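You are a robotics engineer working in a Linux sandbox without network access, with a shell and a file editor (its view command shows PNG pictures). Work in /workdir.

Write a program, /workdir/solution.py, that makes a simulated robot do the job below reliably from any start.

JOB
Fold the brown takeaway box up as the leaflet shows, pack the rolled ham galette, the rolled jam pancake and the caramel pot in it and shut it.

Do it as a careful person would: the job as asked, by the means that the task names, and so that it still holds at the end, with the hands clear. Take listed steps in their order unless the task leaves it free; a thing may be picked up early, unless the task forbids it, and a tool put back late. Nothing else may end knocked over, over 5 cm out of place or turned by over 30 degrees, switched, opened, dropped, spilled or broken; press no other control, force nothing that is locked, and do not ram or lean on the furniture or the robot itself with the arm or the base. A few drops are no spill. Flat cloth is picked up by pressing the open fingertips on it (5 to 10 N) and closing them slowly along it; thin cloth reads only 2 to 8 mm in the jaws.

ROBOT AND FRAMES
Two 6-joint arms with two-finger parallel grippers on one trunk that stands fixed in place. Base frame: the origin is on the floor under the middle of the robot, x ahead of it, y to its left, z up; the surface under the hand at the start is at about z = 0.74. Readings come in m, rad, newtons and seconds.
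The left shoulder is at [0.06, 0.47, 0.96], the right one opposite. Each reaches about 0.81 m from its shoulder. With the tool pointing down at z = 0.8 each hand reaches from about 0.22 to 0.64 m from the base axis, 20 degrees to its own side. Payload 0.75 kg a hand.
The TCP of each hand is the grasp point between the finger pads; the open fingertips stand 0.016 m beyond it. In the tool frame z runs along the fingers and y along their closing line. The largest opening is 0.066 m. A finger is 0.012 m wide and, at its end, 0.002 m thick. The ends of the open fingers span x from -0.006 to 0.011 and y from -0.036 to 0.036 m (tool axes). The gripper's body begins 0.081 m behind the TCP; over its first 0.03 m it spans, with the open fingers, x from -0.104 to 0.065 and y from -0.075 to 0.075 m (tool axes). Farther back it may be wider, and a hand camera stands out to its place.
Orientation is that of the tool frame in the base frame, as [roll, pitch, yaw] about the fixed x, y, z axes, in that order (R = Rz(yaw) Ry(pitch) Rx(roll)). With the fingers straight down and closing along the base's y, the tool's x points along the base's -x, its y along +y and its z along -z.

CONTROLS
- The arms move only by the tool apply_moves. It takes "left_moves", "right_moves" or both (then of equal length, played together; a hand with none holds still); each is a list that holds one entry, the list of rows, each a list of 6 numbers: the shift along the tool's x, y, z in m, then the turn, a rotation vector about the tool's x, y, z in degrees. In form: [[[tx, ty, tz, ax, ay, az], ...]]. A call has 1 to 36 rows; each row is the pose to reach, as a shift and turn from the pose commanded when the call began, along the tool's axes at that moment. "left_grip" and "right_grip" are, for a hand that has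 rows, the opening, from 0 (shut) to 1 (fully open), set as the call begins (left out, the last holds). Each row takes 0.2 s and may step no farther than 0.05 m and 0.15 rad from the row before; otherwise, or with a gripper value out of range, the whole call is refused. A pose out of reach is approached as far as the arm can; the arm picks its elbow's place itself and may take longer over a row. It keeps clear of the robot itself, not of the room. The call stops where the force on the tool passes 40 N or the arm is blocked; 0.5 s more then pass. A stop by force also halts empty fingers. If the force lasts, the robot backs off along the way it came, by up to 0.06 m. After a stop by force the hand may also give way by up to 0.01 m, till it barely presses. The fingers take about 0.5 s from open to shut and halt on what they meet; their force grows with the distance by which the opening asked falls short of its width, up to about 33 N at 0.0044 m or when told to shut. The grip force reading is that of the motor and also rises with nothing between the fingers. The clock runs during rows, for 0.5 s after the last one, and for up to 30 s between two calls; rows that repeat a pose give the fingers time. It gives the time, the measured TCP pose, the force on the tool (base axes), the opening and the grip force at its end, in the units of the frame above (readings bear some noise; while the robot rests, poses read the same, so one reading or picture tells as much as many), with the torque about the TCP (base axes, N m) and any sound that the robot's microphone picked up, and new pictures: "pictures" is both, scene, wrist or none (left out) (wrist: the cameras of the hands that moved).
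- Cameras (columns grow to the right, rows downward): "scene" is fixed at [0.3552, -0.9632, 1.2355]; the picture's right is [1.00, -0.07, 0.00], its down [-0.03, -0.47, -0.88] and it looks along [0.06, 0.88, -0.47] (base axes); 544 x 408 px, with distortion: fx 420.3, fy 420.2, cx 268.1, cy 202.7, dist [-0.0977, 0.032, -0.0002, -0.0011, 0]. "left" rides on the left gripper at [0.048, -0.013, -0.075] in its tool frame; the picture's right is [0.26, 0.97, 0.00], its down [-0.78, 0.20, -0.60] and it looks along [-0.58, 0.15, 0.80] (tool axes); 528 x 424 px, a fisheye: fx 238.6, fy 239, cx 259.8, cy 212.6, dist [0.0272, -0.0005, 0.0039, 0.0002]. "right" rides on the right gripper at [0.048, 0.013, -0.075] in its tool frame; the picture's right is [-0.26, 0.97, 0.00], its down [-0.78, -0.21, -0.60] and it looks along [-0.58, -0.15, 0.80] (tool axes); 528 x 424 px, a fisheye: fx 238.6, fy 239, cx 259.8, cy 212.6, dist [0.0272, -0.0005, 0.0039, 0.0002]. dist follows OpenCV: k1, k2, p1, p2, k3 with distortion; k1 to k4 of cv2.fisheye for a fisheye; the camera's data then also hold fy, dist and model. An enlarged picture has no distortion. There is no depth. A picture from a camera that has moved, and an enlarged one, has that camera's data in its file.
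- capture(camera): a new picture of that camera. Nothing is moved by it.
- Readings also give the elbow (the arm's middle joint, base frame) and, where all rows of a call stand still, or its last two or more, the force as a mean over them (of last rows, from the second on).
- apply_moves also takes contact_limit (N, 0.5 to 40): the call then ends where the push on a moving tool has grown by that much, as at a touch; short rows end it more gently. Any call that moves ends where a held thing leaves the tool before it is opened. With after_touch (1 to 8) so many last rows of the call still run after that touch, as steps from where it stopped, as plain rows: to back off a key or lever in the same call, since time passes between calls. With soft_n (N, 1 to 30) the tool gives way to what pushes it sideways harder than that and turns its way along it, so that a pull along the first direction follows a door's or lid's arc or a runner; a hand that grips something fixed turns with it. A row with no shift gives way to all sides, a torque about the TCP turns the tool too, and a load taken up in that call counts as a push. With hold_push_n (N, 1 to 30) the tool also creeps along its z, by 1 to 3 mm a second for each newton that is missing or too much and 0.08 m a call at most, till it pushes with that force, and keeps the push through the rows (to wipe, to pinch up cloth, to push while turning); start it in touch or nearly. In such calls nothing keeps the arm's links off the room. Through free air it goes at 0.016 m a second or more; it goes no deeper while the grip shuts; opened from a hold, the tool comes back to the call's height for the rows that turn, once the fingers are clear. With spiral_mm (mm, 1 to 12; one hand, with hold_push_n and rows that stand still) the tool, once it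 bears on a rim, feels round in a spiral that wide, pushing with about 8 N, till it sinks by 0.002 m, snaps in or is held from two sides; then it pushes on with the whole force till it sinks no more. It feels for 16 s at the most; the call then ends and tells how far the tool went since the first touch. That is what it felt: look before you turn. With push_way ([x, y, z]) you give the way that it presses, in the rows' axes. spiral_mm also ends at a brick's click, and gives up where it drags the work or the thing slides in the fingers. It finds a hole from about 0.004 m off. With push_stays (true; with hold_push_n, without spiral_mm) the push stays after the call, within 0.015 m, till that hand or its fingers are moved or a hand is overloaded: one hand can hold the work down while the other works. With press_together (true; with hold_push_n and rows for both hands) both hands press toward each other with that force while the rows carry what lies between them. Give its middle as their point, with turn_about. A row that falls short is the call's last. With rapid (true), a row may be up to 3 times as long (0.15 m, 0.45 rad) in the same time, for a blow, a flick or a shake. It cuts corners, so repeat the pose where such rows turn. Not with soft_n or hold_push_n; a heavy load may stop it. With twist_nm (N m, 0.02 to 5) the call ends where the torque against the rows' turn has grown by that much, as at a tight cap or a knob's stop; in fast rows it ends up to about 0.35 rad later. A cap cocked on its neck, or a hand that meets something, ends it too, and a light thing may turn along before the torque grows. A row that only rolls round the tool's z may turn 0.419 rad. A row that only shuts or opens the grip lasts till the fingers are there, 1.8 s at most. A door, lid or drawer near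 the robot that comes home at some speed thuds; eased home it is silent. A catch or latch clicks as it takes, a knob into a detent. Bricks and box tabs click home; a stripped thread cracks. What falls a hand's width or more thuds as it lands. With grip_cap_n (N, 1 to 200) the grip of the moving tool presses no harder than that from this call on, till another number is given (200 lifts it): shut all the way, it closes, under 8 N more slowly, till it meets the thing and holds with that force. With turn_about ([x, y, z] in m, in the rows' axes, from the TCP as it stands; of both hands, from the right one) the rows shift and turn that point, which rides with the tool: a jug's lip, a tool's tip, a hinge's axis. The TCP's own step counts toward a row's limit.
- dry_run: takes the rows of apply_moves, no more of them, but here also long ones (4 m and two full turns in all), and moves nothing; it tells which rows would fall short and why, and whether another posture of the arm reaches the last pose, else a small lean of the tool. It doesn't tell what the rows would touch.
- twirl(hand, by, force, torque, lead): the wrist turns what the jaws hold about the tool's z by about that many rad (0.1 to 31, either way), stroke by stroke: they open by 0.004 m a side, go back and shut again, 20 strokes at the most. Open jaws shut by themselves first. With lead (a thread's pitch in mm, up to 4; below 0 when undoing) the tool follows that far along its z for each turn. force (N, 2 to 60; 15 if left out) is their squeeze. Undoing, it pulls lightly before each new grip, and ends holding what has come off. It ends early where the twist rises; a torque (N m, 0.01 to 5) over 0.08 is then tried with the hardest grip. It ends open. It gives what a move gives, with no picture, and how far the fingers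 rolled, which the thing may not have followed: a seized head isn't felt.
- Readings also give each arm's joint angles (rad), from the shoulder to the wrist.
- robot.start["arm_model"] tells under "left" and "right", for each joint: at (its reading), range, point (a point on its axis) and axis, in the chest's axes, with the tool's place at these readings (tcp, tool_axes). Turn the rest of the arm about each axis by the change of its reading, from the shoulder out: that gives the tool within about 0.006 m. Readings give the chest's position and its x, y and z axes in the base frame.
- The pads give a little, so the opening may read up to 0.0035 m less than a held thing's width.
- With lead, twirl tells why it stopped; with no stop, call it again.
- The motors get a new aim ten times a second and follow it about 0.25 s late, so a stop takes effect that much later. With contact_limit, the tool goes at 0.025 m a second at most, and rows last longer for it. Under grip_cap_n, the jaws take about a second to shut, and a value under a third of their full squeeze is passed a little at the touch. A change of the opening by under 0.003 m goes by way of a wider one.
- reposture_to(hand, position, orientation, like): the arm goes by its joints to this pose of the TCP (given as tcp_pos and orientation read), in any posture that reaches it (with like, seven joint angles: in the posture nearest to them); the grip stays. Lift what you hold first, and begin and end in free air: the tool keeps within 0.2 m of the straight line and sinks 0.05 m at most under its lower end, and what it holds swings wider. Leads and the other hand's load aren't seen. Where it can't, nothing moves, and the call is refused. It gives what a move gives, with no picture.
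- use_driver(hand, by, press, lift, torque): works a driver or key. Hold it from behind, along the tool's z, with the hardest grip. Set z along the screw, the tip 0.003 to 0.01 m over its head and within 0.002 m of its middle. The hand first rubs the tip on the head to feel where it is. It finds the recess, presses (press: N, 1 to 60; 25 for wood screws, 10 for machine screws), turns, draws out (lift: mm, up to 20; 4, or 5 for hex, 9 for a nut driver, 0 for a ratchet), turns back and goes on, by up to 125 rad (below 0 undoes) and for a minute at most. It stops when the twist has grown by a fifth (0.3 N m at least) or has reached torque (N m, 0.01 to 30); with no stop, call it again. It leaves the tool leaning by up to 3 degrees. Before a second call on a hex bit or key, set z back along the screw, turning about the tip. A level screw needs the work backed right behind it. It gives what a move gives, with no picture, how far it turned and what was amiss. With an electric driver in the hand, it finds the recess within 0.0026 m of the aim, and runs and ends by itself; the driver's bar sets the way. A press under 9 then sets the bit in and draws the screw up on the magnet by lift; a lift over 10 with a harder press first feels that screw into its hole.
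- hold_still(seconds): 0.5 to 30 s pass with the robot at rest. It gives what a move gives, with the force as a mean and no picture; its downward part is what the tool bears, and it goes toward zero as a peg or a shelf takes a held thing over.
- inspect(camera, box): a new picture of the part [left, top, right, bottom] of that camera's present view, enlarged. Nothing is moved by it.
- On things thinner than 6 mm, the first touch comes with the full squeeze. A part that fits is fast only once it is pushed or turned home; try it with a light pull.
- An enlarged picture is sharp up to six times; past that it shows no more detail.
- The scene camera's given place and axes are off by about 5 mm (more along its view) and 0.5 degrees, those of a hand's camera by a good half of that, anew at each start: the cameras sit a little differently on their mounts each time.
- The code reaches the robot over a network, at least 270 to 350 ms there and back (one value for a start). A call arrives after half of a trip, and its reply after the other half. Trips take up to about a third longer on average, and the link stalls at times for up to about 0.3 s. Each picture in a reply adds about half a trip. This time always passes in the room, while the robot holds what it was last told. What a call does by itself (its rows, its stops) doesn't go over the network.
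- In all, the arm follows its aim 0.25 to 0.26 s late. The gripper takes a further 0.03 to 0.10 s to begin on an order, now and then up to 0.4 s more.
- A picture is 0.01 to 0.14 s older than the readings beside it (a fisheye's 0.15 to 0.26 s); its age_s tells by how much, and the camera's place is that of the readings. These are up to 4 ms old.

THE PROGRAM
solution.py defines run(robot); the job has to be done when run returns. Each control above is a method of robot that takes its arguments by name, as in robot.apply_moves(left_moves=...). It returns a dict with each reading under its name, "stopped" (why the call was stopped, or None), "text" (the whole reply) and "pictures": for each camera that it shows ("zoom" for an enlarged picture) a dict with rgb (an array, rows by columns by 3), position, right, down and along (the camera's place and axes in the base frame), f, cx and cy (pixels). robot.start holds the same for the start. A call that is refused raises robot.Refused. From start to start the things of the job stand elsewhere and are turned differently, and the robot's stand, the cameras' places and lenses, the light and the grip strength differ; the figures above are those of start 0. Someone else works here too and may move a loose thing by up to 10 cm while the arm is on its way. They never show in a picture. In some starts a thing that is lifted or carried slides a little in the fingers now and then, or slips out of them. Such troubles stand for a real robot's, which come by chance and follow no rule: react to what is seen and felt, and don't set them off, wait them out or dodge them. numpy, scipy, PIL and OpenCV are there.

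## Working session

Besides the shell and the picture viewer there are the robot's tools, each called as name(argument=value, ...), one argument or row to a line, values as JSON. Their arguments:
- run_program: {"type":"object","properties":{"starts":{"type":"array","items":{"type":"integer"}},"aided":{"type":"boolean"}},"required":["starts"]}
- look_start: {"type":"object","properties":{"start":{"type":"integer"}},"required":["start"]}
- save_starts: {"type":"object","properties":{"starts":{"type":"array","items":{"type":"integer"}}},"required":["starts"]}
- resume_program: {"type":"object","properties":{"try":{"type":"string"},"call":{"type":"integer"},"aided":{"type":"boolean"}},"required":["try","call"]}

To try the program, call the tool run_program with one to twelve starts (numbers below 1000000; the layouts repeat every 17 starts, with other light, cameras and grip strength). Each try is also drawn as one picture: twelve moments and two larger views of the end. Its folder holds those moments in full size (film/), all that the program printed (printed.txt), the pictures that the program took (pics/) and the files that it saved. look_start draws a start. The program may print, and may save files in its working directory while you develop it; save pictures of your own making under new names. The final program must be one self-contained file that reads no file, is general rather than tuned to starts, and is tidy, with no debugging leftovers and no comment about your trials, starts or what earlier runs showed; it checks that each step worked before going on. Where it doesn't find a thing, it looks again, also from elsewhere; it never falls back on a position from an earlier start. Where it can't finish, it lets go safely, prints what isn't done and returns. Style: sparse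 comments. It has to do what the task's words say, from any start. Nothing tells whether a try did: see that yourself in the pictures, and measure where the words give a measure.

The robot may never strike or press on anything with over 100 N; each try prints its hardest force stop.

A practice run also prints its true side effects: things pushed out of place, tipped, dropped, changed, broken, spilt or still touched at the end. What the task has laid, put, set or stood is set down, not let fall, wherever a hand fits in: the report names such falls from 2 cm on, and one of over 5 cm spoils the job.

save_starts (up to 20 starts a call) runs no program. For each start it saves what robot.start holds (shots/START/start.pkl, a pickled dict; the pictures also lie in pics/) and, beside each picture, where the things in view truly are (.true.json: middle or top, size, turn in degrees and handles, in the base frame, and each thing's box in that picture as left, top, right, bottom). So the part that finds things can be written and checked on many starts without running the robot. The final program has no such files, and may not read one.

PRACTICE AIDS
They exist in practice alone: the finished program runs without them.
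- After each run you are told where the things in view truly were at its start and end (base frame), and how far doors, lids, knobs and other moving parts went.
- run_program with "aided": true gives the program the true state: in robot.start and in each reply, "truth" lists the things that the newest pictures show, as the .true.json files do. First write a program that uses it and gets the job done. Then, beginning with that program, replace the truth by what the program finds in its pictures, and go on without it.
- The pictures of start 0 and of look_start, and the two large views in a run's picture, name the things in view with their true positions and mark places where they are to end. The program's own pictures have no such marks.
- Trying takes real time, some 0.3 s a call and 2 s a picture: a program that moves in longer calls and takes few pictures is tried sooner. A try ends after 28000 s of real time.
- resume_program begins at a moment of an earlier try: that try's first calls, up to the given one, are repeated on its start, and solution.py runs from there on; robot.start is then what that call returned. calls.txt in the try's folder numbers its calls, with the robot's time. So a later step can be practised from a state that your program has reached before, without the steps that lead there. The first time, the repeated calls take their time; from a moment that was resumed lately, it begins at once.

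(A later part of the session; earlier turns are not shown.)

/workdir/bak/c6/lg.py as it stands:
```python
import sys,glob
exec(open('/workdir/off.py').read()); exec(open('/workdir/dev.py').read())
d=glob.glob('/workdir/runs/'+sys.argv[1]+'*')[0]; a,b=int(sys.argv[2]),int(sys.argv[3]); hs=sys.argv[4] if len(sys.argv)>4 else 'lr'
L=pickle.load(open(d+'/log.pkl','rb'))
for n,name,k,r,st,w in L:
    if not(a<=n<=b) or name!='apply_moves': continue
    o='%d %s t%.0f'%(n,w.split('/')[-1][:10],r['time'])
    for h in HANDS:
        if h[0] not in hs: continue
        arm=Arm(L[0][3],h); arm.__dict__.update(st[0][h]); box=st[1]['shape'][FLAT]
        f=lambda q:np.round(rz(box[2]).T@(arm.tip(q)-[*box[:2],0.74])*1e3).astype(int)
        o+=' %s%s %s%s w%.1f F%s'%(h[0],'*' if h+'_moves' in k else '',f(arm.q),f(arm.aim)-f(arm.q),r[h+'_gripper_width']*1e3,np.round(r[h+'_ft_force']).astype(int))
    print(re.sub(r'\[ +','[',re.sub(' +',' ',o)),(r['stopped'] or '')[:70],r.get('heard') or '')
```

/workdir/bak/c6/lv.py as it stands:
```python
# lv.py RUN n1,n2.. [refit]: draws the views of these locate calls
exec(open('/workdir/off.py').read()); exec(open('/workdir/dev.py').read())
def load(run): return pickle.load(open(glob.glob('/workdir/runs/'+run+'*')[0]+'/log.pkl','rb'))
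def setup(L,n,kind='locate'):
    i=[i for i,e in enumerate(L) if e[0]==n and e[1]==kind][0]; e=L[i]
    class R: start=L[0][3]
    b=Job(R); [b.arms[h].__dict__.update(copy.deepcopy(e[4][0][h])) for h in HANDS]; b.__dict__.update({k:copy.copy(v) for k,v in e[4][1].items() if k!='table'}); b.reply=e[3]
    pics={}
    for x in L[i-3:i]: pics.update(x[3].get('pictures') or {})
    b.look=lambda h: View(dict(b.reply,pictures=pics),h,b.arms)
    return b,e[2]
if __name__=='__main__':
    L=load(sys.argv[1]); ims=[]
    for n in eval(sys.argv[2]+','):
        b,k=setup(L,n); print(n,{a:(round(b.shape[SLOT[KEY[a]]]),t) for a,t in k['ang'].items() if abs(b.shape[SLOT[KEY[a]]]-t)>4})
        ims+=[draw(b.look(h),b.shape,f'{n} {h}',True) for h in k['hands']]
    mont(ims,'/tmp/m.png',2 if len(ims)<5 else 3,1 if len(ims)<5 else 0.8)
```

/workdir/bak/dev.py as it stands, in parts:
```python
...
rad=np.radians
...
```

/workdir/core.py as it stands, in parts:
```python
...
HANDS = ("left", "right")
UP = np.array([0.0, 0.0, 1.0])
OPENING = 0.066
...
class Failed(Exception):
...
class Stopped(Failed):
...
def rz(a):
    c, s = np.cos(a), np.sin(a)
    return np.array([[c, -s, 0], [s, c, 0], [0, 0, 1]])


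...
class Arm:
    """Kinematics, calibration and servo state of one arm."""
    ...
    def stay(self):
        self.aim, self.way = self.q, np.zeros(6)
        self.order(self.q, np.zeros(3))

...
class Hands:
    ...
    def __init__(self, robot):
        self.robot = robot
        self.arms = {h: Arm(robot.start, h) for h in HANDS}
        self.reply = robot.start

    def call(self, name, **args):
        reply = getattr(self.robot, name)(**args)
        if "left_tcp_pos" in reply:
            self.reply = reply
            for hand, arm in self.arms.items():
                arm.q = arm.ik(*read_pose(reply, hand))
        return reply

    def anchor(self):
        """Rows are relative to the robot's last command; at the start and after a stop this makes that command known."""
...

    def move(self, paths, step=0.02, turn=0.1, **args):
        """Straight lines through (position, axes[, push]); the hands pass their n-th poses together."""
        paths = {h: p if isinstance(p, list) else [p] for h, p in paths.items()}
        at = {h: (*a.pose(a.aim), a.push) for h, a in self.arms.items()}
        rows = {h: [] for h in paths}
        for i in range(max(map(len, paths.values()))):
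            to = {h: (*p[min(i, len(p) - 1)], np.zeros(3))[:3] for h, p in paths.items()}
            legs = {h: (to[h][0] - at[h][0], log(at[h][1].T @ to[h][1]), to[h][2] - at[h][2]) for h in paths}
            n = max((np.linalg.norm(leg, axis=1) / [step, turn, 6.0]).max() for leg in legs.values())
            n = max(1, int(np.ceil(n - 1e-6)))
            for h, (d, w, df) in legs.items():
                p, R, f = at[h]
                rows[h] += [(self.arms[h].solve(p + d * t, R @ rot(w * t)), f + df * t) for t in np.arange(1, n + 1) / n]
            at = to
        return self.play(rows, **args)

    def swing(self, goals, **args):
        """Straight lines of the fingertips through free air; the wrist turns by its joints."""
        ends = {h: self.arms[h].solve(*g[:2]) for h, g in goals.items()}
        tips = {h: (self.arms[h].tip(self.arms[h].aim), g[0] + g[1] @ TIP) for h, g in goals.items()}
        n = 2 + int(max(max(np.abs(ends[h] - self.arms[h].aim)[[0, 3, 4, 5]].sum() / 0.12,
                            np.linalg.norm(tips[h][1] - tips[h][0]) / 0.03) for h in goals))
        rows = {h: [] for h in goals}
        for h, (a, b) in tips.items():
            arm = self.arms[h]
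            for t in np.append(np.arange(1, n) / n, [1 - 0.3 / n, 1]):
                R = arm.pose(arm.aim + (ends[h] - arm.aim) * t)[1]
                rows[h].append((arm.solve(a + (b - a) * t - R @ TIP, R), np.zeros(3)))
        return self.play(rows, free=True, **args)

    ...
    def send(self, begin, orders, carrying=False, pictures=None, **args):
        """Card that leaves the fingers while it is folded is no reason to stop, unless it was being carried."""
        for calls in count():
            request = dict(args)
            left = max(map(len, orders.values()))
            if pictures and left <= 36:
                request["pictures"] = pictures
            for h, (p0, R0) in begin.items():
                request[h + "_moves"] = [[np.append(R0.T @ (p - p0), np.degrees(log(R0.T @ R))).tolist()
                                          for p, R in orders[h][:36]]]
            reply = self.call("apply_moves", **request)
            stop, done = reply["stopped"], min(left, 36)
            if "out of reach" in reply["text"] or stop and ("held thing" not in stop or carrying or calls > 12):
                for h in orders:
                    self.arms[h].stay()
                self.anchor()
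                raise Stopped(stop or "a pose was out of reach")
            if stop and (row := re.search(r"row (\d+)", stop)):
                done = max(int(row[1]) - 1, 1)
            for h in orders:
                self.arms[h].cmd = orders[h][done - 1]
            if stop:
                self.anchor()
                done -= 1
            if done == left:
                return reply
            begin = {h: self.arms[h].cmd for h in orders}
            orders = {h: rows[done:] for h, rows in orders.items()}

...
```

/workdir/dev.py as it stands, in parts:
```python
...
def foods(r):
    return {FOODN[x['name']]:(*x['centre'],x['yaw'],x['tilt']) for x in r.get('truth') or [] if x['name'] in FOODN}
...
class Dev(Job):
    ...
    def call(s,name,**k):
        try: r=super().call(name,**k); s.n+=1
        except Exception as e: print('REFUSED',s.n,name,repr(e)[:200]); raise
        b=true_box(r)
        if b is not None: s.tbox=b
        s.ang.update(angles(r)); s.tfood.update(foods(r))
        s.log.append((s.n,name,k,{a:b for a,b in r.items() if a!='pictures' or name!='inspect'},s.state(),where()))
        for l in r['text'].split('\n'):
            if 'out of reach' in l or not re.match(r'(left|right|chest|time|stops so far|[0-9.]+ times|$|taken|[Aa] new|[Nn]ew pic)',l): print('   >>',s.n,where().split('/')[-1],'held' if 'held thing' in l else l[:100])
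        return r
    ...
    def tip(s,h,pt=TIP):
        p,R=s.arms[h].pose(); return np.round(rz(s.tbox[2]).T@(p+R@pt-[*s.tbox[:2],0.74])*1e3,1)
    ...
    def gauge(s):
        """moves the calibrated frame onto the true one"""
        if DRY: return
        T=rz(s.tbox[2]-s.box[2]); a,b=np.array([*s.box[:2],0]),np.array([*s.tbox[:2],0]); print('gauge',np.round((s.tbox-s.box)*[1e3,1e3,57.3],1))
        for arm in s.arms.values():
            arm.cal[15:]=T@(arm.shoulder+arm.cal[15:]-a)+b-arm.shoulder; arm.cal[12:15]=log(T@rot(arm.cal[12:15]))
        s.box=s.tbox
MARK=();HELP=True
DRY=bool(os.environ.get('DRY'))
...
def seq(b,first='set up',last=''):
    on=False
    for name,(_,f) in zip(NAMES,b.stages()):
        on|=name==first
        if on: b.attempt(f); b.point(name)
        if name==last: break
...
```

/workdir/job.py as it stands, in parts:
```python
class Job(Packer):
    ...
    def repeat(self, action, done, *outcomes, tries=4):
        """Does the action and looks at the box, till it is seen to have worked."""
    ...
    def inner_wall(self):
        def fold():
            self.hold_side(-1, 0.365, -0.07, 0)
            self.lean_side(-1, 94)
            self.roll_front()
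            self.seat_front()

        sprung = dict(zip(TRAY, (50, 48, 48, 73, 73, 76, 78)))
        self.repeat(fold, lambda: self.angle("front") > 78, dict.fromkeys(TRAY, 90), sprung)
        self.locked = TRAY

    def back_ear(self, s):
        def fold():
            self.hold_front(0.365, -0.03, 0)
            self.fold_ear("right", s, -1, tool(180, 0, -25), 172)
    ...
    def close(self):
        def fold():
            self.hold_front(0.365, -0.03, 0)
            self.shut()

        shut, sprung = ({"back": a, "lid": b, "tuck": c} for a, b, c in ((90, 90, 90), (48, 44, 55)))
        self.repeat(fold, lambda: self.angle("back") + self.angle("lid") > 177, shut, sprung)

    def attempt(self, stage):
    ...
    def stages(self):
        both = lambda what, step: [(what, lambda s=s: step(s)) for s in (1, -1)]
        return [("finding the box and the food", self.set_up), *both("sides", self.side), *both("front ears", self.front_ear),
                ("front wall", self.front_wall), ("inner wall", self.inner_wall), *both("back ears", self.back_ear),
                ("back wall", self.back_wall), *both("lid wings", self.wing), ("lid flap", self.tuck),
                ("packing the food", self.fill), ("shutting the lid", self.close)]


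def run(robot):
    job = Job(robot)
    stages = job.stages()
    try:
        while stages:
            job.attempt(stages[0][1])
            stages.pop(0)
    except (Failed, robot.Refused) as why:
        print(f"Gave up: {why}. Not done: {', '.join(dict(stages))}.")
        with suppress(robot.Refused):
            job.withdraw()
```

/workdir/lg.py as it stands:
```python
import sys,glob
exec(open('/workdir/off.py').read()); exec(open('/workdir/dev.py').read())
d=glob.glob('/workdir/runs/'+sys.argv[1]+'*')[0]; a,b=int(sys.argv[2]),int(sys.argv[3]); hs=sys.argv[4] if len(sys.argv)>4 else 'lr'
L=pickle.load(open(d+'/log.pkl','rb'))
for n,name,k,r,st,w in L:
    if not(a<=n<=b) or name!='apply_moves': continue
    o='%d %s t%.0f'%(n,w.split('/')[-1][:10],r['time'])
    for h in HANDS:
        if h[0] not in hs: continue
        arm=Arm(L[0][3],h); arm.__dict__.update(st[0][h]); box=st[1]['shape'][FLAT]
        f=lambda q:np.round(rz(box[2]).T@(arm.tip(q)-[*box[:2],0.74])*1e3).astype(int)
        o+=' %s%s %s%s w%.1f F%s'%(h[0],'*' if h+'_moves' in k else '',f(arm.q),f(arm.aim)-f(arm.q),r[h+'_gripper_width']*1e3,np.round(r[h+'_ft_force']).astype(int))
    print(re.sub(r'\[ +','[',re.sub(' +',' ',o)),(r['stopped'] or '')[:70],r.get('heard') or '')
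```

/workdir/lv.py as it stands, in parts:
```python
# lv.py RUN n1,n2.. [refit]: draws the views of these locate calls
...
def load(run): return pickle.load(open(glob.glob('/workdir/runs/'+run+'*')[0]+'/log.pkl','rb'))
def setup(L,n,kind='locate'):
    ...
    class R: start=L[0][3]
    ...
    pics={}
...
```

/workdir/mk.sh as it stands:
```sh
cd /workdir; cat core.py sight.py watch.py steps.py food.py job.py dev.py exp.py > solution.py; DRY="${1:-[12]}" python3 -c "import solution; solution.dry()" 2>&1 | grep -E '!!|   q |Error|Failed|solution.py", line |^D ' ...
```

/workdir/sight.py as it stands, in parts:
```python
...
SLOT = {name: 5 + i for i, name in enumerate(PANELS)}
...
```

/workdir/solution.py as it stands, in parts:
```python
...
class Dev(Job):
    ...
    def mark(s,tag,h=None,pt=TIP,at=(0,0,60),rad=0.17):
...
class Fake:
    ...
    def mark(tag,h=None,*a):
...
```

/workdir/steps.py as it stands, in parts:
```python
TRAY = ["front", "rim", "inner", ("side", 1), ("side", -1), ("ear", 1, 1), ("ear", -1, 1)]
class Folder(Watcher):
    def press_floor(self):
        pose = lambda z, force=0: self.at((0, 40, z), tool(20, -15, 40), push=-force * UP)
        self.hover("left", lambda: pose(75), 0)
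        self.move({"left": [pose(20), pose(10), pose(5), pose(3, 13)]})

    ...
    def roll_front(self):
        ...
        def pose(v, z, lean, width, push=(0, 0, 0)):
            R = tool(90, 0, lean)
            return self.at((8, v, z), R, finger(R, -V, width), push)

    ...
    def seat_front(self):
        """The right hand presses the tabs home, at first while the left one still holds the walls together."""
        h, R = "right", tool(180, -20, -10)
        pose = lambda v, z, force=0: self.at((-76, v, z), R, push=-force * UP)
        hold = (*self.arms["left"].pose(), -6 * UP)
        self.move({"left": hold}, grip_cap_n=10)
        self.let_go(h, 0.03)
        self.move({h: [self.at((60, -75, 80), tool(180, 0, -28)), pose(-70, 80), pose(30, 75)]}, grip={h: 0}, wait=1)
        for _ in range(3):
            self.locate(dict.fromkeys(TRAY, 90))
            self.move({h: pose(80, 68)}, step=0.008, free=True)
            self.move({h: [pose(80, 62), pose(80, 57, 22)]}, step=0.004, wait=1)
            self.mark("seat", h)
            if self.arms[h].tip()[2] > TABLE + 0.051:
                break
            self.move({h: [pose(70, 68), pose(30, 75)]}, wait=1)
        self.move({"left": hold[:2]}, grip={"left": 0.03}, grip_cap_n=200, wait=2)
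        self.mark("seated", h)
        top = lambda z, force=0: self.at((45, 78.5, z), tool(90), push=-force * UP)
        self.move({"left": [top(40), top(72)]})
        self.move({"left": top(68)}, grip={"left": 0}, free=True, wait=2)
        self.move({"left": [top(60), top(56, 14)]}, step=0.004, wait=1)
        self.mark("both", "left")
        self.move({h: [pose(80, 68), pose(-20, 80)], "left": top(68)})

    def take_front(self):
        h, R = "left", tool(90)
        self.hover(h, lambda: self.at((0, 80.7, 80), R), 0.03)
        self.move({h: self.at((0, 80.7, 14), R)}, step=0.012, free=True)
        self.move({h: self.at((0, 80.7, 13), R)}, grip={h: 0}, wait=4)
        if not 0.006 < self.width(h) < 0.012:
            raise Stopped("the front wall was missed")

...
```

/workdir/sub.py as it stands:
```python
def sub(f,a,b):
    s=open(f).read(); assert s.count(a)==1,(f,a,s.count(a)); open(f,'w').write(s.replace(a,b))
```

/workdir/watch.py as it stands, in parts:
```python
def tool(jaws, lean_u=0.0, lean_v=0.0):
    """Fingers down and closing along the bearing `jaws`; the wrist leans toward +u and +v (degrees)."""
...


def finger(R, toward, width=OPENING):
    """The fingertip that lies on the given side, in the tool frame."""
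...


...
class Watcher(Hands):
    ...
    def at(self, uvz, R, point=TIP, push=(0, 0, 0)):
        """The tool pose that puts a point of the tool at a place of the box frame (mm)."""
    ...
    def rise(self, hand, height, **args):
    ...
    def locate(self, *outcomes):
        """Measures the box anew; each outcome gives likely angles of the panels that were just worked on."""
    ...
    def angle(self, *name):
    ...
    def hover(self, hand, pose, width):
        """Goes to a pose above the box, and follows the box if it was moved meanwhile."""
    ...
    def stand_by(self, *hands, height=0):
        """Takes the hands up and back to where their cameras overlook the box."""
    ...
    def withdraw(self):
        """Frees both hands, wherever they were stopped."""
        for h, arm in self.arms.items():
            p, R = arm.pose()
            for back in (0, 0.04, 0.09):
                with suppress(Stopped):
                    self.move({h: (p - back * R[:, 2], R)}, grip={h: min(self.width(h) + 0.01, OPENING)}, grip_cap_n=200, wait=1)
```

```bash
cd /workdir && python3 lg.py 074_start45 213 228; python3 lg.py 074_start35 199 203;  python3 lg.py 074_start32 204 216; tail -22 runs/074_start24/out.txt | sed 's/  */ /g' | cut -c1-150; python3 lg.py 074_start24 436 472
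```

```text
213 let_go t477 l [7 83 9][0 0 0] w8.6 F[-1 0 -1] r* [98 -18 11][-1 0 -1] w1.9 F[10 6 -6]  
214 let_go t478 l [7 83 9][0 0 0] w8.6 F[0 0 -1] r* [98 -17 12][0 -1 -1] w29.8 F[0 0 -8]  
215 let_go t480 l [7 83 10][0 0 -1] w8.6 F[0 -1 -1] r* [100 -18 76][-2 0 -1] w29.8 F[1 0 -7]  
216 seat_front t484 l [7 83 10][0 0 -1] w8.6 F[0 -1 -1] r* [-75 30 76][-1 0 -1] w0.0 F[-3 -10 2]  
219 seat_front t488 l [5 80 10][0 0 -1] w8.6 F[2 -1 0] r* [-77 81 68][1 -1 0] w0.0 F[-3 -11 2]  
220 seat_front t490 l [5 81 9][0 -1 0] w8.6 F[0 -1 -2] r* [-77 82 61][1 -2 -4] w0.0 F[0 3 27]  
223 withdraw t494 l* [4 81 10][1 0 -1] w18.6 F[13 -19 -6] r [-77 81 62][0 1 -1] w0.0 F[0 -4 -1]  
224 withdraw t495 l* [6 79 51][0 1 -2] w28.8 F[1 -1 -6] r [-77 82 62][0 0 -1] w0.0 F[-1 -3 -2]  
225 withdraw t497 l* [6 86 76][0 -8 23] w38.7 F[2 1 -22] r [-72 87 81][-5 -5 -20] w0.0 F[-3 -7 14]  
226 withdraw t498 l [11 84 89][-5 -6 10] w38.7 F[7 -6 -12] r* [-68 90 94][-4 -3 -13] w9.9 F[-1 -5 0]  
227 withdraw t500 l [3 75 100][3 3 -1] w38.7 F[1 -1 -6] r* [-88 79 119][2 0 -2] w19.8 F[4 13 -5]  
228 withdraw t501 l [4 74 101][2 4 -2] w38.7 F[2 -3 -5] r* [-106 68 163][1 0 -1] w30.1 F[4 13 -3]  
199 let_go t456 l [3 78 4][0 0 0] w8.6 F[-7 11 12] r* [97 -21 75][-1 0 0] w29.8 F[2 2 -6]  
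200 seat_front t461 l [3 78 4][0 0 0] w8.6 F[-4 7 12] r* [-74 31 76][-2 -1 -1] w0.0 F[-4 -9 2]  
203 seat_front t465 l [0 80 4][0 0 0] w8.6 F[-4 6 11] r* [-75 75 69][-1 5 -1] w0.0 F[-3 -10 1]  
204 let_go t463 l [6 79 6][0 0 1] w8.7 F[-6 9 11] r* [102 -23 7][-1 0 0] w29.9 F[-9 -5 2]  
205 let_go t464 l [6 79 6][0 0 1] w8.7 F[-6 8 11] r* [103 -22 75][-2 -1 0] w29.9 F[1 2 -6]  
206 seat_front t469 l [6 78 6][0 1 1] w8.7 F[-4 7 11] r* [-76 32 75][0 -2 0] w0.0 F[-1 -4 2]  
209 seat_front t473 l [0 81 6][0 1 1] w8.7 F[-3 6 12] r* [-76 81 68][0 -1 0] w0.0 F[-4 -11 2]  
210 seat_front t475 l [0 82 5][0 0 2] w9.0 F[1 -2 9] r* [-77 81 58][1 -1 -1] w0.0 F[1 3 33]  click, click
211 seat_front t476 l* [1 84 3][-1 -2 4] w29.9 F[-8 14 2] r [-77 81 57][1 -1 0] w0.0 F[-1 1 30]  
212 seat_front t478 l* [46 79 72][-1 0 0] w29.9 F[1 -1 -6] r [-78 81 57][2 -1 0] w0.0 F[0 1 29]  
213 seat_front t480 l* [46 78 68][-1 0 0] w0.0 F[3 -4 4] r [-78 81 57][2 -1 0] w0.0 F[0 0 31]  
214 seat_front t482 l* [45 80 55][0 -1 1] w0.0 F[-8 11 19] r [-77 80 57][1 0 0] w0.0 F[0 -1 30]  
215 seat_front t485 l* [47 78 72][-2 0 -4] w0.0 F[12 -17 -3] r* [-76 -19 80][0 -1 0] w0.0 F[4 9 -4]  
216 stand_by t486 l* [46 79 75][-1 0 0] w0.0 F[3 -2 -7] r [-76 -19 80][0 -1 0] w0.0 F[4 7 -5]  
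F384 galette true [415 -29 755 -90 0] uv [49. 1.] err 3 -6 0 True
D carry pancake [416. 165. 63.] -> [315. -33. 90.] lean 7 off 0 cpu 30
F387 pancake true [416 163 752 62 0] uv [ 50. 193.] err 0 1 1 True
L393 @366 -30 0 e -0 1 0.1 200 0.85 {'EBn': (74, 90)}
S394 seen 3 true -2 z 13 tilt 10
F399 pancake true [315 -35 755 89 0] uv [-51. -5.] err 0 1 1 True
D carry pot [342. 234. 0.] -> [366. -29. 180.] lean 15 off -1 cpu 32
F403 pot true [341 234 749 78 0] uv [-25. 264.] err 0 0 0 True
L409 @366 -30 0 e -0 1 0.1 {'EBn': (74, 90)}
S410 seen None true 1 z 10 tilt 0
F415 pot true [364 -28 752 79 0] uv [-2. 2.] err 1 -1 0 True
L417 @366 -30 0 e 0 1 0.1 245 0.85 {'EBn': (75, 90)}
F418 galette true [415 -29 755 -90 0] uv [49. 1.] err 2 -1 0 True
F419 pancake true [315 -35 755 89 0] uv [-51. -5.] err -2 -1 1 True
F420 pot true [364 -28 752 79 0] uv [-2. 2.] err 1 0 0 True
=420 fill
L428 @366 -27 0 e -0 0 -0.0 {'EBn': (74, 90)}
L449 Sn90 B90 Sp90 L92 K87 @374 -30 0 e 1 0 -0.0 
L458 @378 -29 0 e 1 4 0.4 258 0.87 {'L': (85, 94)}
 >> 459 drag held
D stop stopped in row 6 (left hand): the held thing left the tool; the commanded pose is now the measured one
=472 close
436 shut t956 l* [-2 104 105][2 -1 1] w66.0 F[-6 3 4] r [1 -61 59][-1 2 0] w66.0 F[0 -2 -4]  
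437 shut t958 l* [0 102 79][0 2 0] w66.0 F[-5 4 5] r [-1 -58 59][1 -1 0] w66.0 F[0 -1 -4]  
438 shut t959 l* [3 83 66][-3 1 -3] w35.0 F[-6 7 7] r [0 -58 59][0 -1 0] w66.0 F[1 0 -4]  
439 shut t961 l* [11 72 66][-11 -7 -3] w35.2 F[-6 14 7] r [5 -64 59][-5 5 0] w66.0 F[1 -5 -2]  
440 shut t963 l* [10 71 46][-10 -6 0] w34.1 F[-4 8 4] r* [6 -63 54][-6 7 0] w65.3 F[-8 -12 8]  
441 shut t966 l* [-2 108 49][2 1 2] w35.0 F[7 -6 -9] r* [2 -58 47][-2 4 2] w66.0 F[-6 -11 4]  
442 shut t969 l* [-3 62 50][3 -2 6] w0.0 F[1 1 10] r [0 -57 46][0 3 3] w66.0 F[-5 -7 4]  
443 shut t971 l [-3 62 50][3 -2 6] w0.0 F[0 0 10] r* [-2 -53 110][2 -1 0] w66.0 F[3 2 -6]  
444 shut t972 l* [0 59 110][0 1 0] w0.0 F[1 -2 -6] r [-1 -52 111][1 -2 -1] w66.0 F[2 0 -6]  
445 stand_by t974 l* [0 59 111][0 1 -1] w0.0 F[2 -3 -6] r [-1 -52 111][1 -2 -1] w66.0 F[2 2 -7]  
446 stand_by t975 l [0 58 111][0 2 -1] w0.0 F[2 -3 -5] r* [-1 -52 112][1 -2 -2] w66.0 F[2 2 -6]  
447 stand_by t980 l* [0 171 130][1 -1 0] w66.0 F[6 -6 -4] r* [-2 -200 230][1 0 0] w66.0 F[8 6 -1]  
450 hover t988 l* [1 80 81][-1 1 -1] w29.9 F[-9 11 0] r [-11 -199 230][2 1 0] w66.0 F[7 6 0]  
453 take_front t992 l* [5 71 47][-5 10 -33] w27.9 F[-10 14 36] r [-10 -199 230][2 2 0] w66.0 F[5 4 0]  
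454 take_front t994 l* [6 70 48][-6 11 -35] w8.8 F[5 -5 7] r [-10 -199 230][2 2 0] w66.0 F[0 0 1]  
455 drag t997 l* [5 64 82][-9 6 -34] w9.2 F[2 -2 2] r [-10 -199 230][2 2 0] w66.0 F[0 1 1]  
456 hold t999 l* [6 69 96][0 0 -14] w9.5 F[4 -5 -9] r [-10 -193 230][2 1 0] w66.0 F[0 1 1]  
459 drag t1002 l* [2 53 138][-16 3 -42] w0.0 F[-6 8 -2] r [-17 -202 230][2 1 0] w66.0 F[0 0 1] stopped in row 6 (left hand): the held thing left the tool; the comman 
462 withdraw t1006 l* [2 58 138][-1 1 0] w9.9 F[0 -1 3] r [-21 -196 230][2 1 0] w66.0 F[3 3 -2]  
463 withdraw t1007 l* [-2 65 172][-2 0 5] w20.0 F[2 -2 -6] r [-21 -196 230][2 1 0] w66.0 F[3 2 -3]  
464 withdraw t1009 l* [-8 74 223][-1 0 3] w29.9 F[1 -1 -6] r [-21 -196 231][2 1 -1] w66.0 F[3 1 -1]  
465 withdraw t1010 l [-8 74 224][-1 0 2] w29.9 F[1 -2 -5] r* [-21 -197 231][0 1 0] w66.0 F[10 7 1]  
466 withdraw t1012 l [-8 73 224][-1 1 2] w29.9 F[1 -1 -5] r* [-21 -204 270][0 1 0] w66.0 F[1 2 -6]  
467 withdraw t1014 l [-7 73 225][-2 1 1] w29.9 F[4 -6 -2] r* [-21 -212 319][0 0 0] w66.0 F[1 1 -6]  
468 stand_by t1015 l* [-7 73 225][-2 1 1] w29.9 F[5 -7 -1] r [-21 -212 320][0 0 -1] w66.0 F[0 1 -5]  
469 stand_by t1016 l [-7 73 225][-2 1 1] w29.9 F[6 -6 -2] r* [-21 -212 320][0 0 -1] w66.0 F[1 1 -5]  
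470 stand_by t1022 l* [2 170 126][0 0 4] w66.0 F[8 -8 -2] r* [-2 -220 300][0 -1 0] w66.0 F[0 0 5]  
```

```bash
cd /workdir && python3 - <<'E'
import pickle
exec(open('lv.py').read().split("if __name__")[0])
L=load('074_start24')
for e in L:
    if e[0] in(453,) and e[1]=='apply_moves': print([l[:100] for l in e[3]['text'].split('\n') if not re.match(r'(left|right)_|chest',l)])
# largest cmd-measured gaps per run
for r in sorted(glob.glob('runs/074*')):
    L=load(r[5:]); o=[]
    for e in L:
        if e[1]=='apply_moves':
            for h in HANDS:
                a=e[4][0][h]; d=np.linalg.norm(a['cmd'][0]-e[3][h+'_tcp_pos'])
                if d>0.024 and len(e[2].get(h+'_moves',[[]])[0])<36 and not e[3]['stopped']: o.append('%s:%s%d'%(e[5].split('/')[-1][:8],h[0],d*1e3))
    f=[e for e in L if e[1]=='locate' and e[2]['bent'] and 'lid' in e[2]['bent'][0] and e[2]['bent'][0]['lid']==90]
    print(r[14:],' '.join(dict.fromkeys(o))[:150],[(e[0],e[4][1]['shape'][[SLOT['back'],SLOT['lid']]].round()) for e in f])
E
python3 lv.py 074_start24 449
```

```text
['time: 991.5', "left joints allow a turn about the tool's z of: [3.84, -2.094]"]
19 calibrat:l24 stand_by:l29 press_fl:l24 let_go:l24 let_go:r27 hover:l24 pinch_ne:l24 close_on:l25 stand_by:l33 stand_by:l26 start_si:l25 press_fl:l26 f [(423, array([90., 87.]))]
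24 carry:l25 stand_by:l29 stand_by:l28 let_go:r27 hover:l24 pinch_ne:l24 close_on:l24 stand_by:l32 stand_by:l24 press_fl:l26 fold_sid:l26 stand_by:l33 st [(449, array([90., 87.])), (472, array([89., 90.]))]
27 press_fl:l24 fold_sid:l24 stand_by:l30 let_go:l24 let_go:r25 hover:l24 pinch_ne:l24 close_on:l24 stand_by:l33 stand_by:l24 press_fl:l27 fold_sid:l27 s [(406, array([92., 91.]))]
30 carry:l27 stand_by:l30 stand_by:l29 stand_by:l24 let_go:r26 pinch_ne:l24 close_on:l24 stand_by:l34 stand_by:l27 start_si:l26 start_si:l25 start_si:l24 [(401, array([90., 91.]))]
31 carry:l30 carry:l29 find_foo:l30 press_fl:l24 fold_sid:l24 stand_by:l29 let_go:l24 let_go:r25 hover:l24 pinch_ne:l24 close_on:l25 stand_by:l32 stand_b [(400, array([92., 91.]))]
32 carry:l31 carry:l25 carry:l24 stand_by:l30 stand_by:l24 let_go:r26 stand_by:l31 stand_by:l26 start_si:l25 start_si:l24 press_fl:l26 fold_sid:l26 stand [(401, array([89., 91.]))]
33 carry:l25 make_roo:l24 stand_by:l31 let_go:r27 stand_by:l33 stand_by:l27 start_si:l26 start_si:l25 start_si:l24 press_fl:l24 fold_sid:l24 stand_by:l34 [(412, array([91., 91.]))]
35 make_roo:r28 sweep_bl:r38 fold_sid:l24 stand_by:l31 press_fl:l24 let_go:l25 let_go:r26 hover:l25 pinch_ne:l25 close_on:l25 stand_by:l33 stand_by:l25 s [(400, array([90., 91.]))]
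39 make_roo:r24 stand_by:l25 stand_by:l24 press_fl:l25 let_go:l25 let_go:r27 hover:l25 pinch_ne:l25 close_on:l25 stand_by:l33 press_fl:l26 fold_sid:l26 s [(389, array([90., 91.]))]
45 carry:l38 carry:l27 carry:l26 make_roo:l24 stand_by:l30 stand_by:l29 let_go:r26 stand_by:l35 stand_by:l26 start_si:l25 start_si:l24 fold_sid:l24 stand [(416, array([90., 91.]))]
449 {'I': (90, 96), 'T': (90, 84), 'EBn': (84, 90), 'L': (87, 92)}
```

View /tmp/m.png

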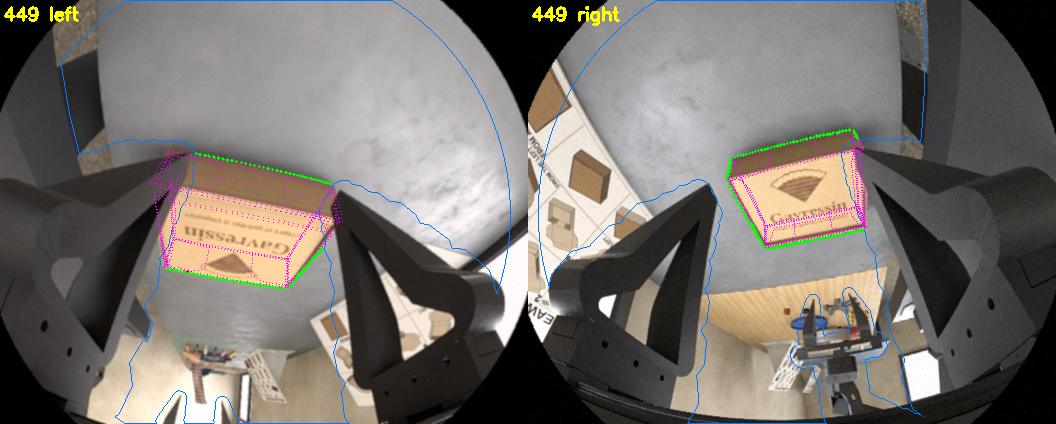

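```bash
cd /workdir && python3 - <<'E'
exec(open('lv.py').read().split("if __name__")[0])
from collections import defaultdict
W=defaultdict(list);G=defaultdict(list);F=defaultdict(list)
for r in sorted(glob.glob('runs/074*')):
    L=[e for e in load(r[5:])]; A={h:Arm(L[0][3],h) for h in HANDS}
    for e,n in zip(L[1:],L[2:]):
        if e[1]!='apply_moves': continue
        for h in HANDS:
            a=A[h]; a.__dict__.update(e[4][0][h]); k=e[5].split('/')[-1][:9]+':'+h[0]
            if not np.allclose(a.bias,n[4][0][h]['bias']): W[k].append(np.linalg.norm(a.tip()-a.tip(a.aim))*1e3)
            if max(len(e[2].get(x+'_moves',[[]])[0]) for x in HANDS)<36 and not e[3]['stopped']: G[k].append(np.linalg.norm(a.cmd[0]-e[3][h+'_tcp_pos'])*1e3)
            F[k].append(np.linalg.norm(e[3][h+'_ft_force']))
top=lambda D,t:{k:np.sort(v)[::-1][:3].astype(int).tolist() for k,v in D.items() if max(v)>t}
print(top(W,6)); print(top(G,33)); print(top(F,30))
E
```

```text
{'stand_by:l': [7, 7, 7], 'stand_by:r': [7, 6, 6], 'hover:l': [7, 6, 6], 'seat_fron:l': [8, 4, 1], 'take_fron:l': [34, 3, 2], 'fold_ear:r': [6, 2, 2], 'raise_bac:r': [7, 3, 2], 'shut:r': [8, 5, 4]}
{'carry:l': [152, 129, 92], 'drag:l': [35, 22, 22], 'stand_by:l': [35, 35, 34], 'raise_fro:l': [33, 33, 32], 'seat_fron:r': [39, 35, 34], 'take_fron:l': [37, 30, 7], 'fold_wing:r': [250, 245, 244], ':l': [33, 27, 21], 'withdraw:l': [60, 54, 52], 'sweep_bla:r': [38, 13]}
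{'press_flo:l': [35, 30, 30], 'let_go:l': [32, 31, 31], 'lean_side:r': [30, 30, 29], 'roll_fron:l': [30, 29, 27], 'seat_fron:r': [33, 31, 31], 'take_fron:l': [39, 17, 15]}
```

```bash
cd /workdir && python3 - <<'E'
from sub import sub
sub('core.py','''        self.reply = robot.start

''','''        self.reply = robot.start
        self.clicks = 0

''')
sub('core.py','''        if "left_tcp_pos" in reply:
''','''        self.clicks += str(reply.get("heard")).count("click")
        if "left_tcp_pos" in reply:
''')
sub('core.py','''    def move(self, paths,''','''    def halt(self, hands, why):
        for h in hands:
            self.arms[h].stay()
        self.anchor()
        raise Stopped(why)

    def move(self, paths,''')
sub('core.py','''                arm = self.arms[h]
                arm.bias +=''','''                arm = self.arms[h]
                if np.linalg.norm(arm.tip() - arm.tip(arm.aim)) > 0.018:
                    self.halt(rows, f"something is in the {h} hand's way")
                arm.bias +=''')
sub('core.py','''                for h in orders:
                    self.arms[h].stay()
                self.anchor()
                raise Stopped(stop or "a pose was out of reach")
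''','''                self.halt(orders, stop or "a pose was out of reach")
''')
sub('steps.py',"pose(5), pose(3, 13)]","pose(5), pose(3, 12)]")
sub('steps.py',"return self.at((8, v, z), R, finger(R, -V, width), push)","return self.at((14, v, z), R, finger(R, -V, width), push)")
sub('steps.py',"self.at((-76, v, z), R, push=-force * UP)","self.at((-82, v, z), R, push=-force * UP)")
sub('steps.py','''    def take_front(self):
        h, R = "left", tool(90)
        self.hover(h, lambda: self.at((0, 80.7, 80), R), 0.03)
        self.move({h: self.at((0, 80.7, 14), R)}, step=0.012, free=True)
        self.move({h: self.at((0, 80.7, 13), R)}, grip={h: 0}, wait=4)''','''    def take_front(self, u=0):
        h, R = "left", tool(90)
        self.hover(h, lambda: self.at((u, 80.7, 80), R), 0.03)
        self.move({h: self.at((u, 80.7, 14), R)}, step=0.012, free=True)
        self.move({h: self.at((u, 80.7, 13), R)}, grip={h: 0}, wait=4)''')
sub('watch.py',"        for h, arm in self.arms.items():\n            p, R = arm.pose()","        for h, arm in sorted(self.arms.items(), key=lambda item: -item[1].tip()[2]):\n            p, R = arm.pose()")
sub('watch.py','''"""Frees both hands, wherever they were stopped."""''','''"""Frees both hands, the upper one first, wherever they were stopped."""''')
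sub('job.py','''        self.locked = TRAY
''','''        self.locked = TRAY
        if self.clicks < 2:
            with suppress(Failed):
                self.repeat(seat, lambda: self.clicks >= 2, tries=2)
''')
sub('job.py','''        sprung = dict(zip(TRAY''','''        def seat():
            self.take_front(14)
            self.seat_front()

        sprung = dict(zip(TRAY''')
sub('job.py','''        self.repeat(fold, lambda: self.angle("back") + self.angle("lid") > 177, shut, sprung)
''','''        self.repeat(fold, lambda: self.angle("back") + self.angle("lid") > 160, shut, sprung)
        for _ in range(3):
            if self.lid_gap() < 4:
                return
            self.press_lid()
        raise Failed("the lid stays ajar")
''')
s=open('steps.py').read().rstrip('\n')+'''

    def lid_gap(self):
        """By how many degrees the lid is ajar; only a grazing view shows that."""
        self.swing({"right": self.at((0, -215, 70), tool(180, 0, -25))}, wait=1)
        self.locate()
        return 180 - self.angle("back") - self.angle("lid")

    def press_lid(self):
        pose = lambda z, force=0: self.at((0, 60, z), tool(0, 0, 12), push=-force * UP)
        self.swing({"left": pose(125)}, grip={"left": 0})
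        self.move({"left": [pose(60), pose(54, 8)]}, step=0.01, wait=1)
        self.stand_by("left")
'''
open('steps.py','w').write(s)
sub('job.py','''            stages.pop(0)
''','''            stages.pop(0)
        if job.clicks < 2:
            print("The inner wall's tabs were not heard to click home.")
''')
E
cat > exp.py <<'E'
MARK=()
def go(b): seq(b)
E
sh mk.sh "[12]"; python3 lg.py 074_start24 447 447; grep -n "=" runs/074_start45/out.txt | grep wall
```

```text
D start 12
D carry galette [539. 119.  26.] -> [520. 210. 270.] lean 7 off 0 cpu 1
D carry pot [336. 225. 149.] -> [340. 240. 300.] lean 0 off 0 cpu 1
  !! 111 fold/fold_ear {'arms': 10}
  !! 119 fold/raise_front {'ltable': 11}
D carry galette [520. 210. 270.] -> [416. -34. 450.] lean 24 off -2 cpu 3
D carry pancake [425. 163. -98.] -> [314. -34.  90.] lean 7 off 0 cpu 3
D carry pot [340. 240. 300.] -> [365. -30. 540.] lean 15 off -1 cpu 4
D time 901
447 stand_by t980 l* [0 171 130][1 -1 0] w66.0 F[6 -6 -4] r* [-2 -200 230][1 0 0] w66.0 F[8 6 -1]  
36:=187 front wall
49:=233 inner wall
56:=275 back wall
```

```bash
cd /workdir && python3 - <<'E'
from sub import sub
sub('steps.py','''        """By how many degrees the lid is ajar; only a grazing view shows that."""
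        self.swing({"right": self.at((0, -215, 70), tool(180, 0, -25))}, wait=1)''','''        """By how many degrees the lid is ajar; only a view from the side shows that."""
        self.rise("left", 100)
        self.swing({"left": self.at((-65, 40, 100), tool(90))}, grip={"left": OPENING}, wait=1)''')
sub('steps.py','''self.at((0, 60, z), tool(0, 0, 12), push''','''self.at((0, 60, z), tool(90), push''')
sub('steps.py','''pose(125)}, grip={"left": 0})''','''pose(100)}, grip={"left": 0}, wait=2)''')
sub('steps.py','''step=0.01, wait=1)
        self.stand_by("left")''','''step=0.01, wait=1)
        self.rise("left", 100)''')
E
cat > exp.py <<'E'
MARK=()
def go(b):
    seq(b); print('D lid',b.angle('back'),b.angle('lid'),b.clicks)
E
sh mk.sh "range(17)" | grep -v "D carry\|D time\|D start" | sed 's/ *!! [0-9]*//' | sort | uniq -c | sort -rn | head
cat > fin.sh <<'E'
cd /workdir; cat core.py sight.py watch.py steps.py food.py job.py | grep -v '^ *self\.mark(\|^ *print("D' | python3 -c "
import sys,re
s=sys.stdin.read(); s=re.sub(r'except Stopped as why:(\n +self.withdraw)',r'except Stopped:\1',s); open('solution.py','w').write(s)"
python3 -c "import solution"; python3 -m pyflakes solution.py 2>/dev/null; wc -l solution.py
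E
sh fin.sh; grep -n '\.mark\|print(' solution.py; awk 'length>130' solution.py | wc -l
```

```text
     17 D lid 90.0 90.0 0
     17  fold/raise_front {'ltable': 11}
     17  fold/fold_ear {'arms': 10}
      6  carry/carry {'lplat': 10}
      5  carry/carry {'lroom': 14}
      2  carry/carry {'lroom': 12}
      1 D sweep [ 0.4444 -0.0892  0.2003]
      1 D sweep [ 0.3868 -0.067   0.3351]
      1 D sweep [ 0.379  -0.057   0.5646]
      1 D rake galette
1580 solution.py
1576:            print("The inner wall's tabs were not heard to click home.")
1578:        print(f"Gave up: {why}. Not done: {', '.join(dict(stages))}.")
8
```

```bash
cd /workdir && python3 - <<'E'
from sub import sub
s=open('dev.py').read()
a,b=s.index('        """moves the calibrated'),s.index('MARK=();HELP')
s=s[:a]+'''        """maps the truth into the calibrated frame (diagnostics only)"""
        if DRY or 'G' in s.__dict__: return
        print('gauge',*np.round((s.tbox-s.box)*[1e3,1e3,57.3],1)); s.G=s.tbox,s.box; s.tbox=s.box; s.tfood={k:s.mapf(f) for k,f in s.tfood.items()}
    def map(s,p):
        if 'G' not in s.__dict__: return np.array(p)
        t,c=s.G; return rz(c[2]-t[2])@(np.array(p)-t)+c
    def mapf(s,f):
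        p=s.map([f[0],f[1],rad(f[3])]); return p[0],p[1],f[2],np.degrees(p[2]),f[4]
'''+s[b:]
s=s.replace("if b is not None: s.tbox=b","if b is not None: s.tbox=s.map(b)").replace("s.tfood.update(foods(r))","s.tfood.update({k:s.mapf(f) for k,f in foods(r).items()})")
open('dev.py','w').write(s)
E
grep -h gauge runs/074*/out.txt | tr '\n' ' '; sh mk.sh "[9]"
cat > s.sh <<'E'
# one-paragraph summary per start of a run
cd /workdir; for d in runs/$1*; do echo "== $d"; grep -h 'stop\|EXC\|heard\|False\|rake\|sweep\|D lid\|REFUS\|LOST' $d/out.txt | grep -v '!!\|seat_front heard: click, click' | sed 's/  */ /g' | cut -c1-120 | tr '\n' '|'; echo; grep -h '^L' $d/out.txt | sed 's/@.*//; s/^L[0-9]* //' | tr -d '\n' | sed 's/  */ /g'; echo; done
E
```

```text
gauge [-1.7 -4.5 -0.2] gauge [ 4.7 -2.   0.5] gauge [-2.7 -2.5 -0.4] gauge [4.  5.6 0.5] gauge [-0.7  4.7  0.8] gauge [-0.9  2.5  0.1] gauge [-0.1 -2.3 -0.3] gauge [-1.4  0.6  0.5] gauge [ 0.2 -0.1 -0.3] gauge [4.6 8.4 1. ] D start 9
D carry galette [557.  62. 164.] -> [520. 210. 120.] lean 32 off -3 cpu 1
D carry pancake [380. 192. -14.] -> [370. 225. 150.] lean 0 off 0 cpu 1
  !! 32 carry/carry {'lroom': 14}
  !! 33 carry/carry {'lroom': 14}
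  !! 34 carry/carry {'lroom': 14}
  !! 35 carry/carry {'lroom': 14}
  !! 36 carry/carry {'lroom': 14}
  !! 37 fetch_blank/make_room {'lroom': 14}
  !! 111 fold/fold_ear {'arms': 10}
  !! 119 fold/raise_front {'ltable': 11}
D carry galette [520. 210. 120.] -> [416. -34.  90.] lean 24 off -2 cpu 3
D carry pancake [370. 225. 150.] -> [314. -34.  90.] lean 7 off 0 cpu 3
D carry pot [304. 337.  57.] -> [365. -30. 180.] lean 24 off -2 cpu 4
D lid 90.0 90.0 0
D time 913
```

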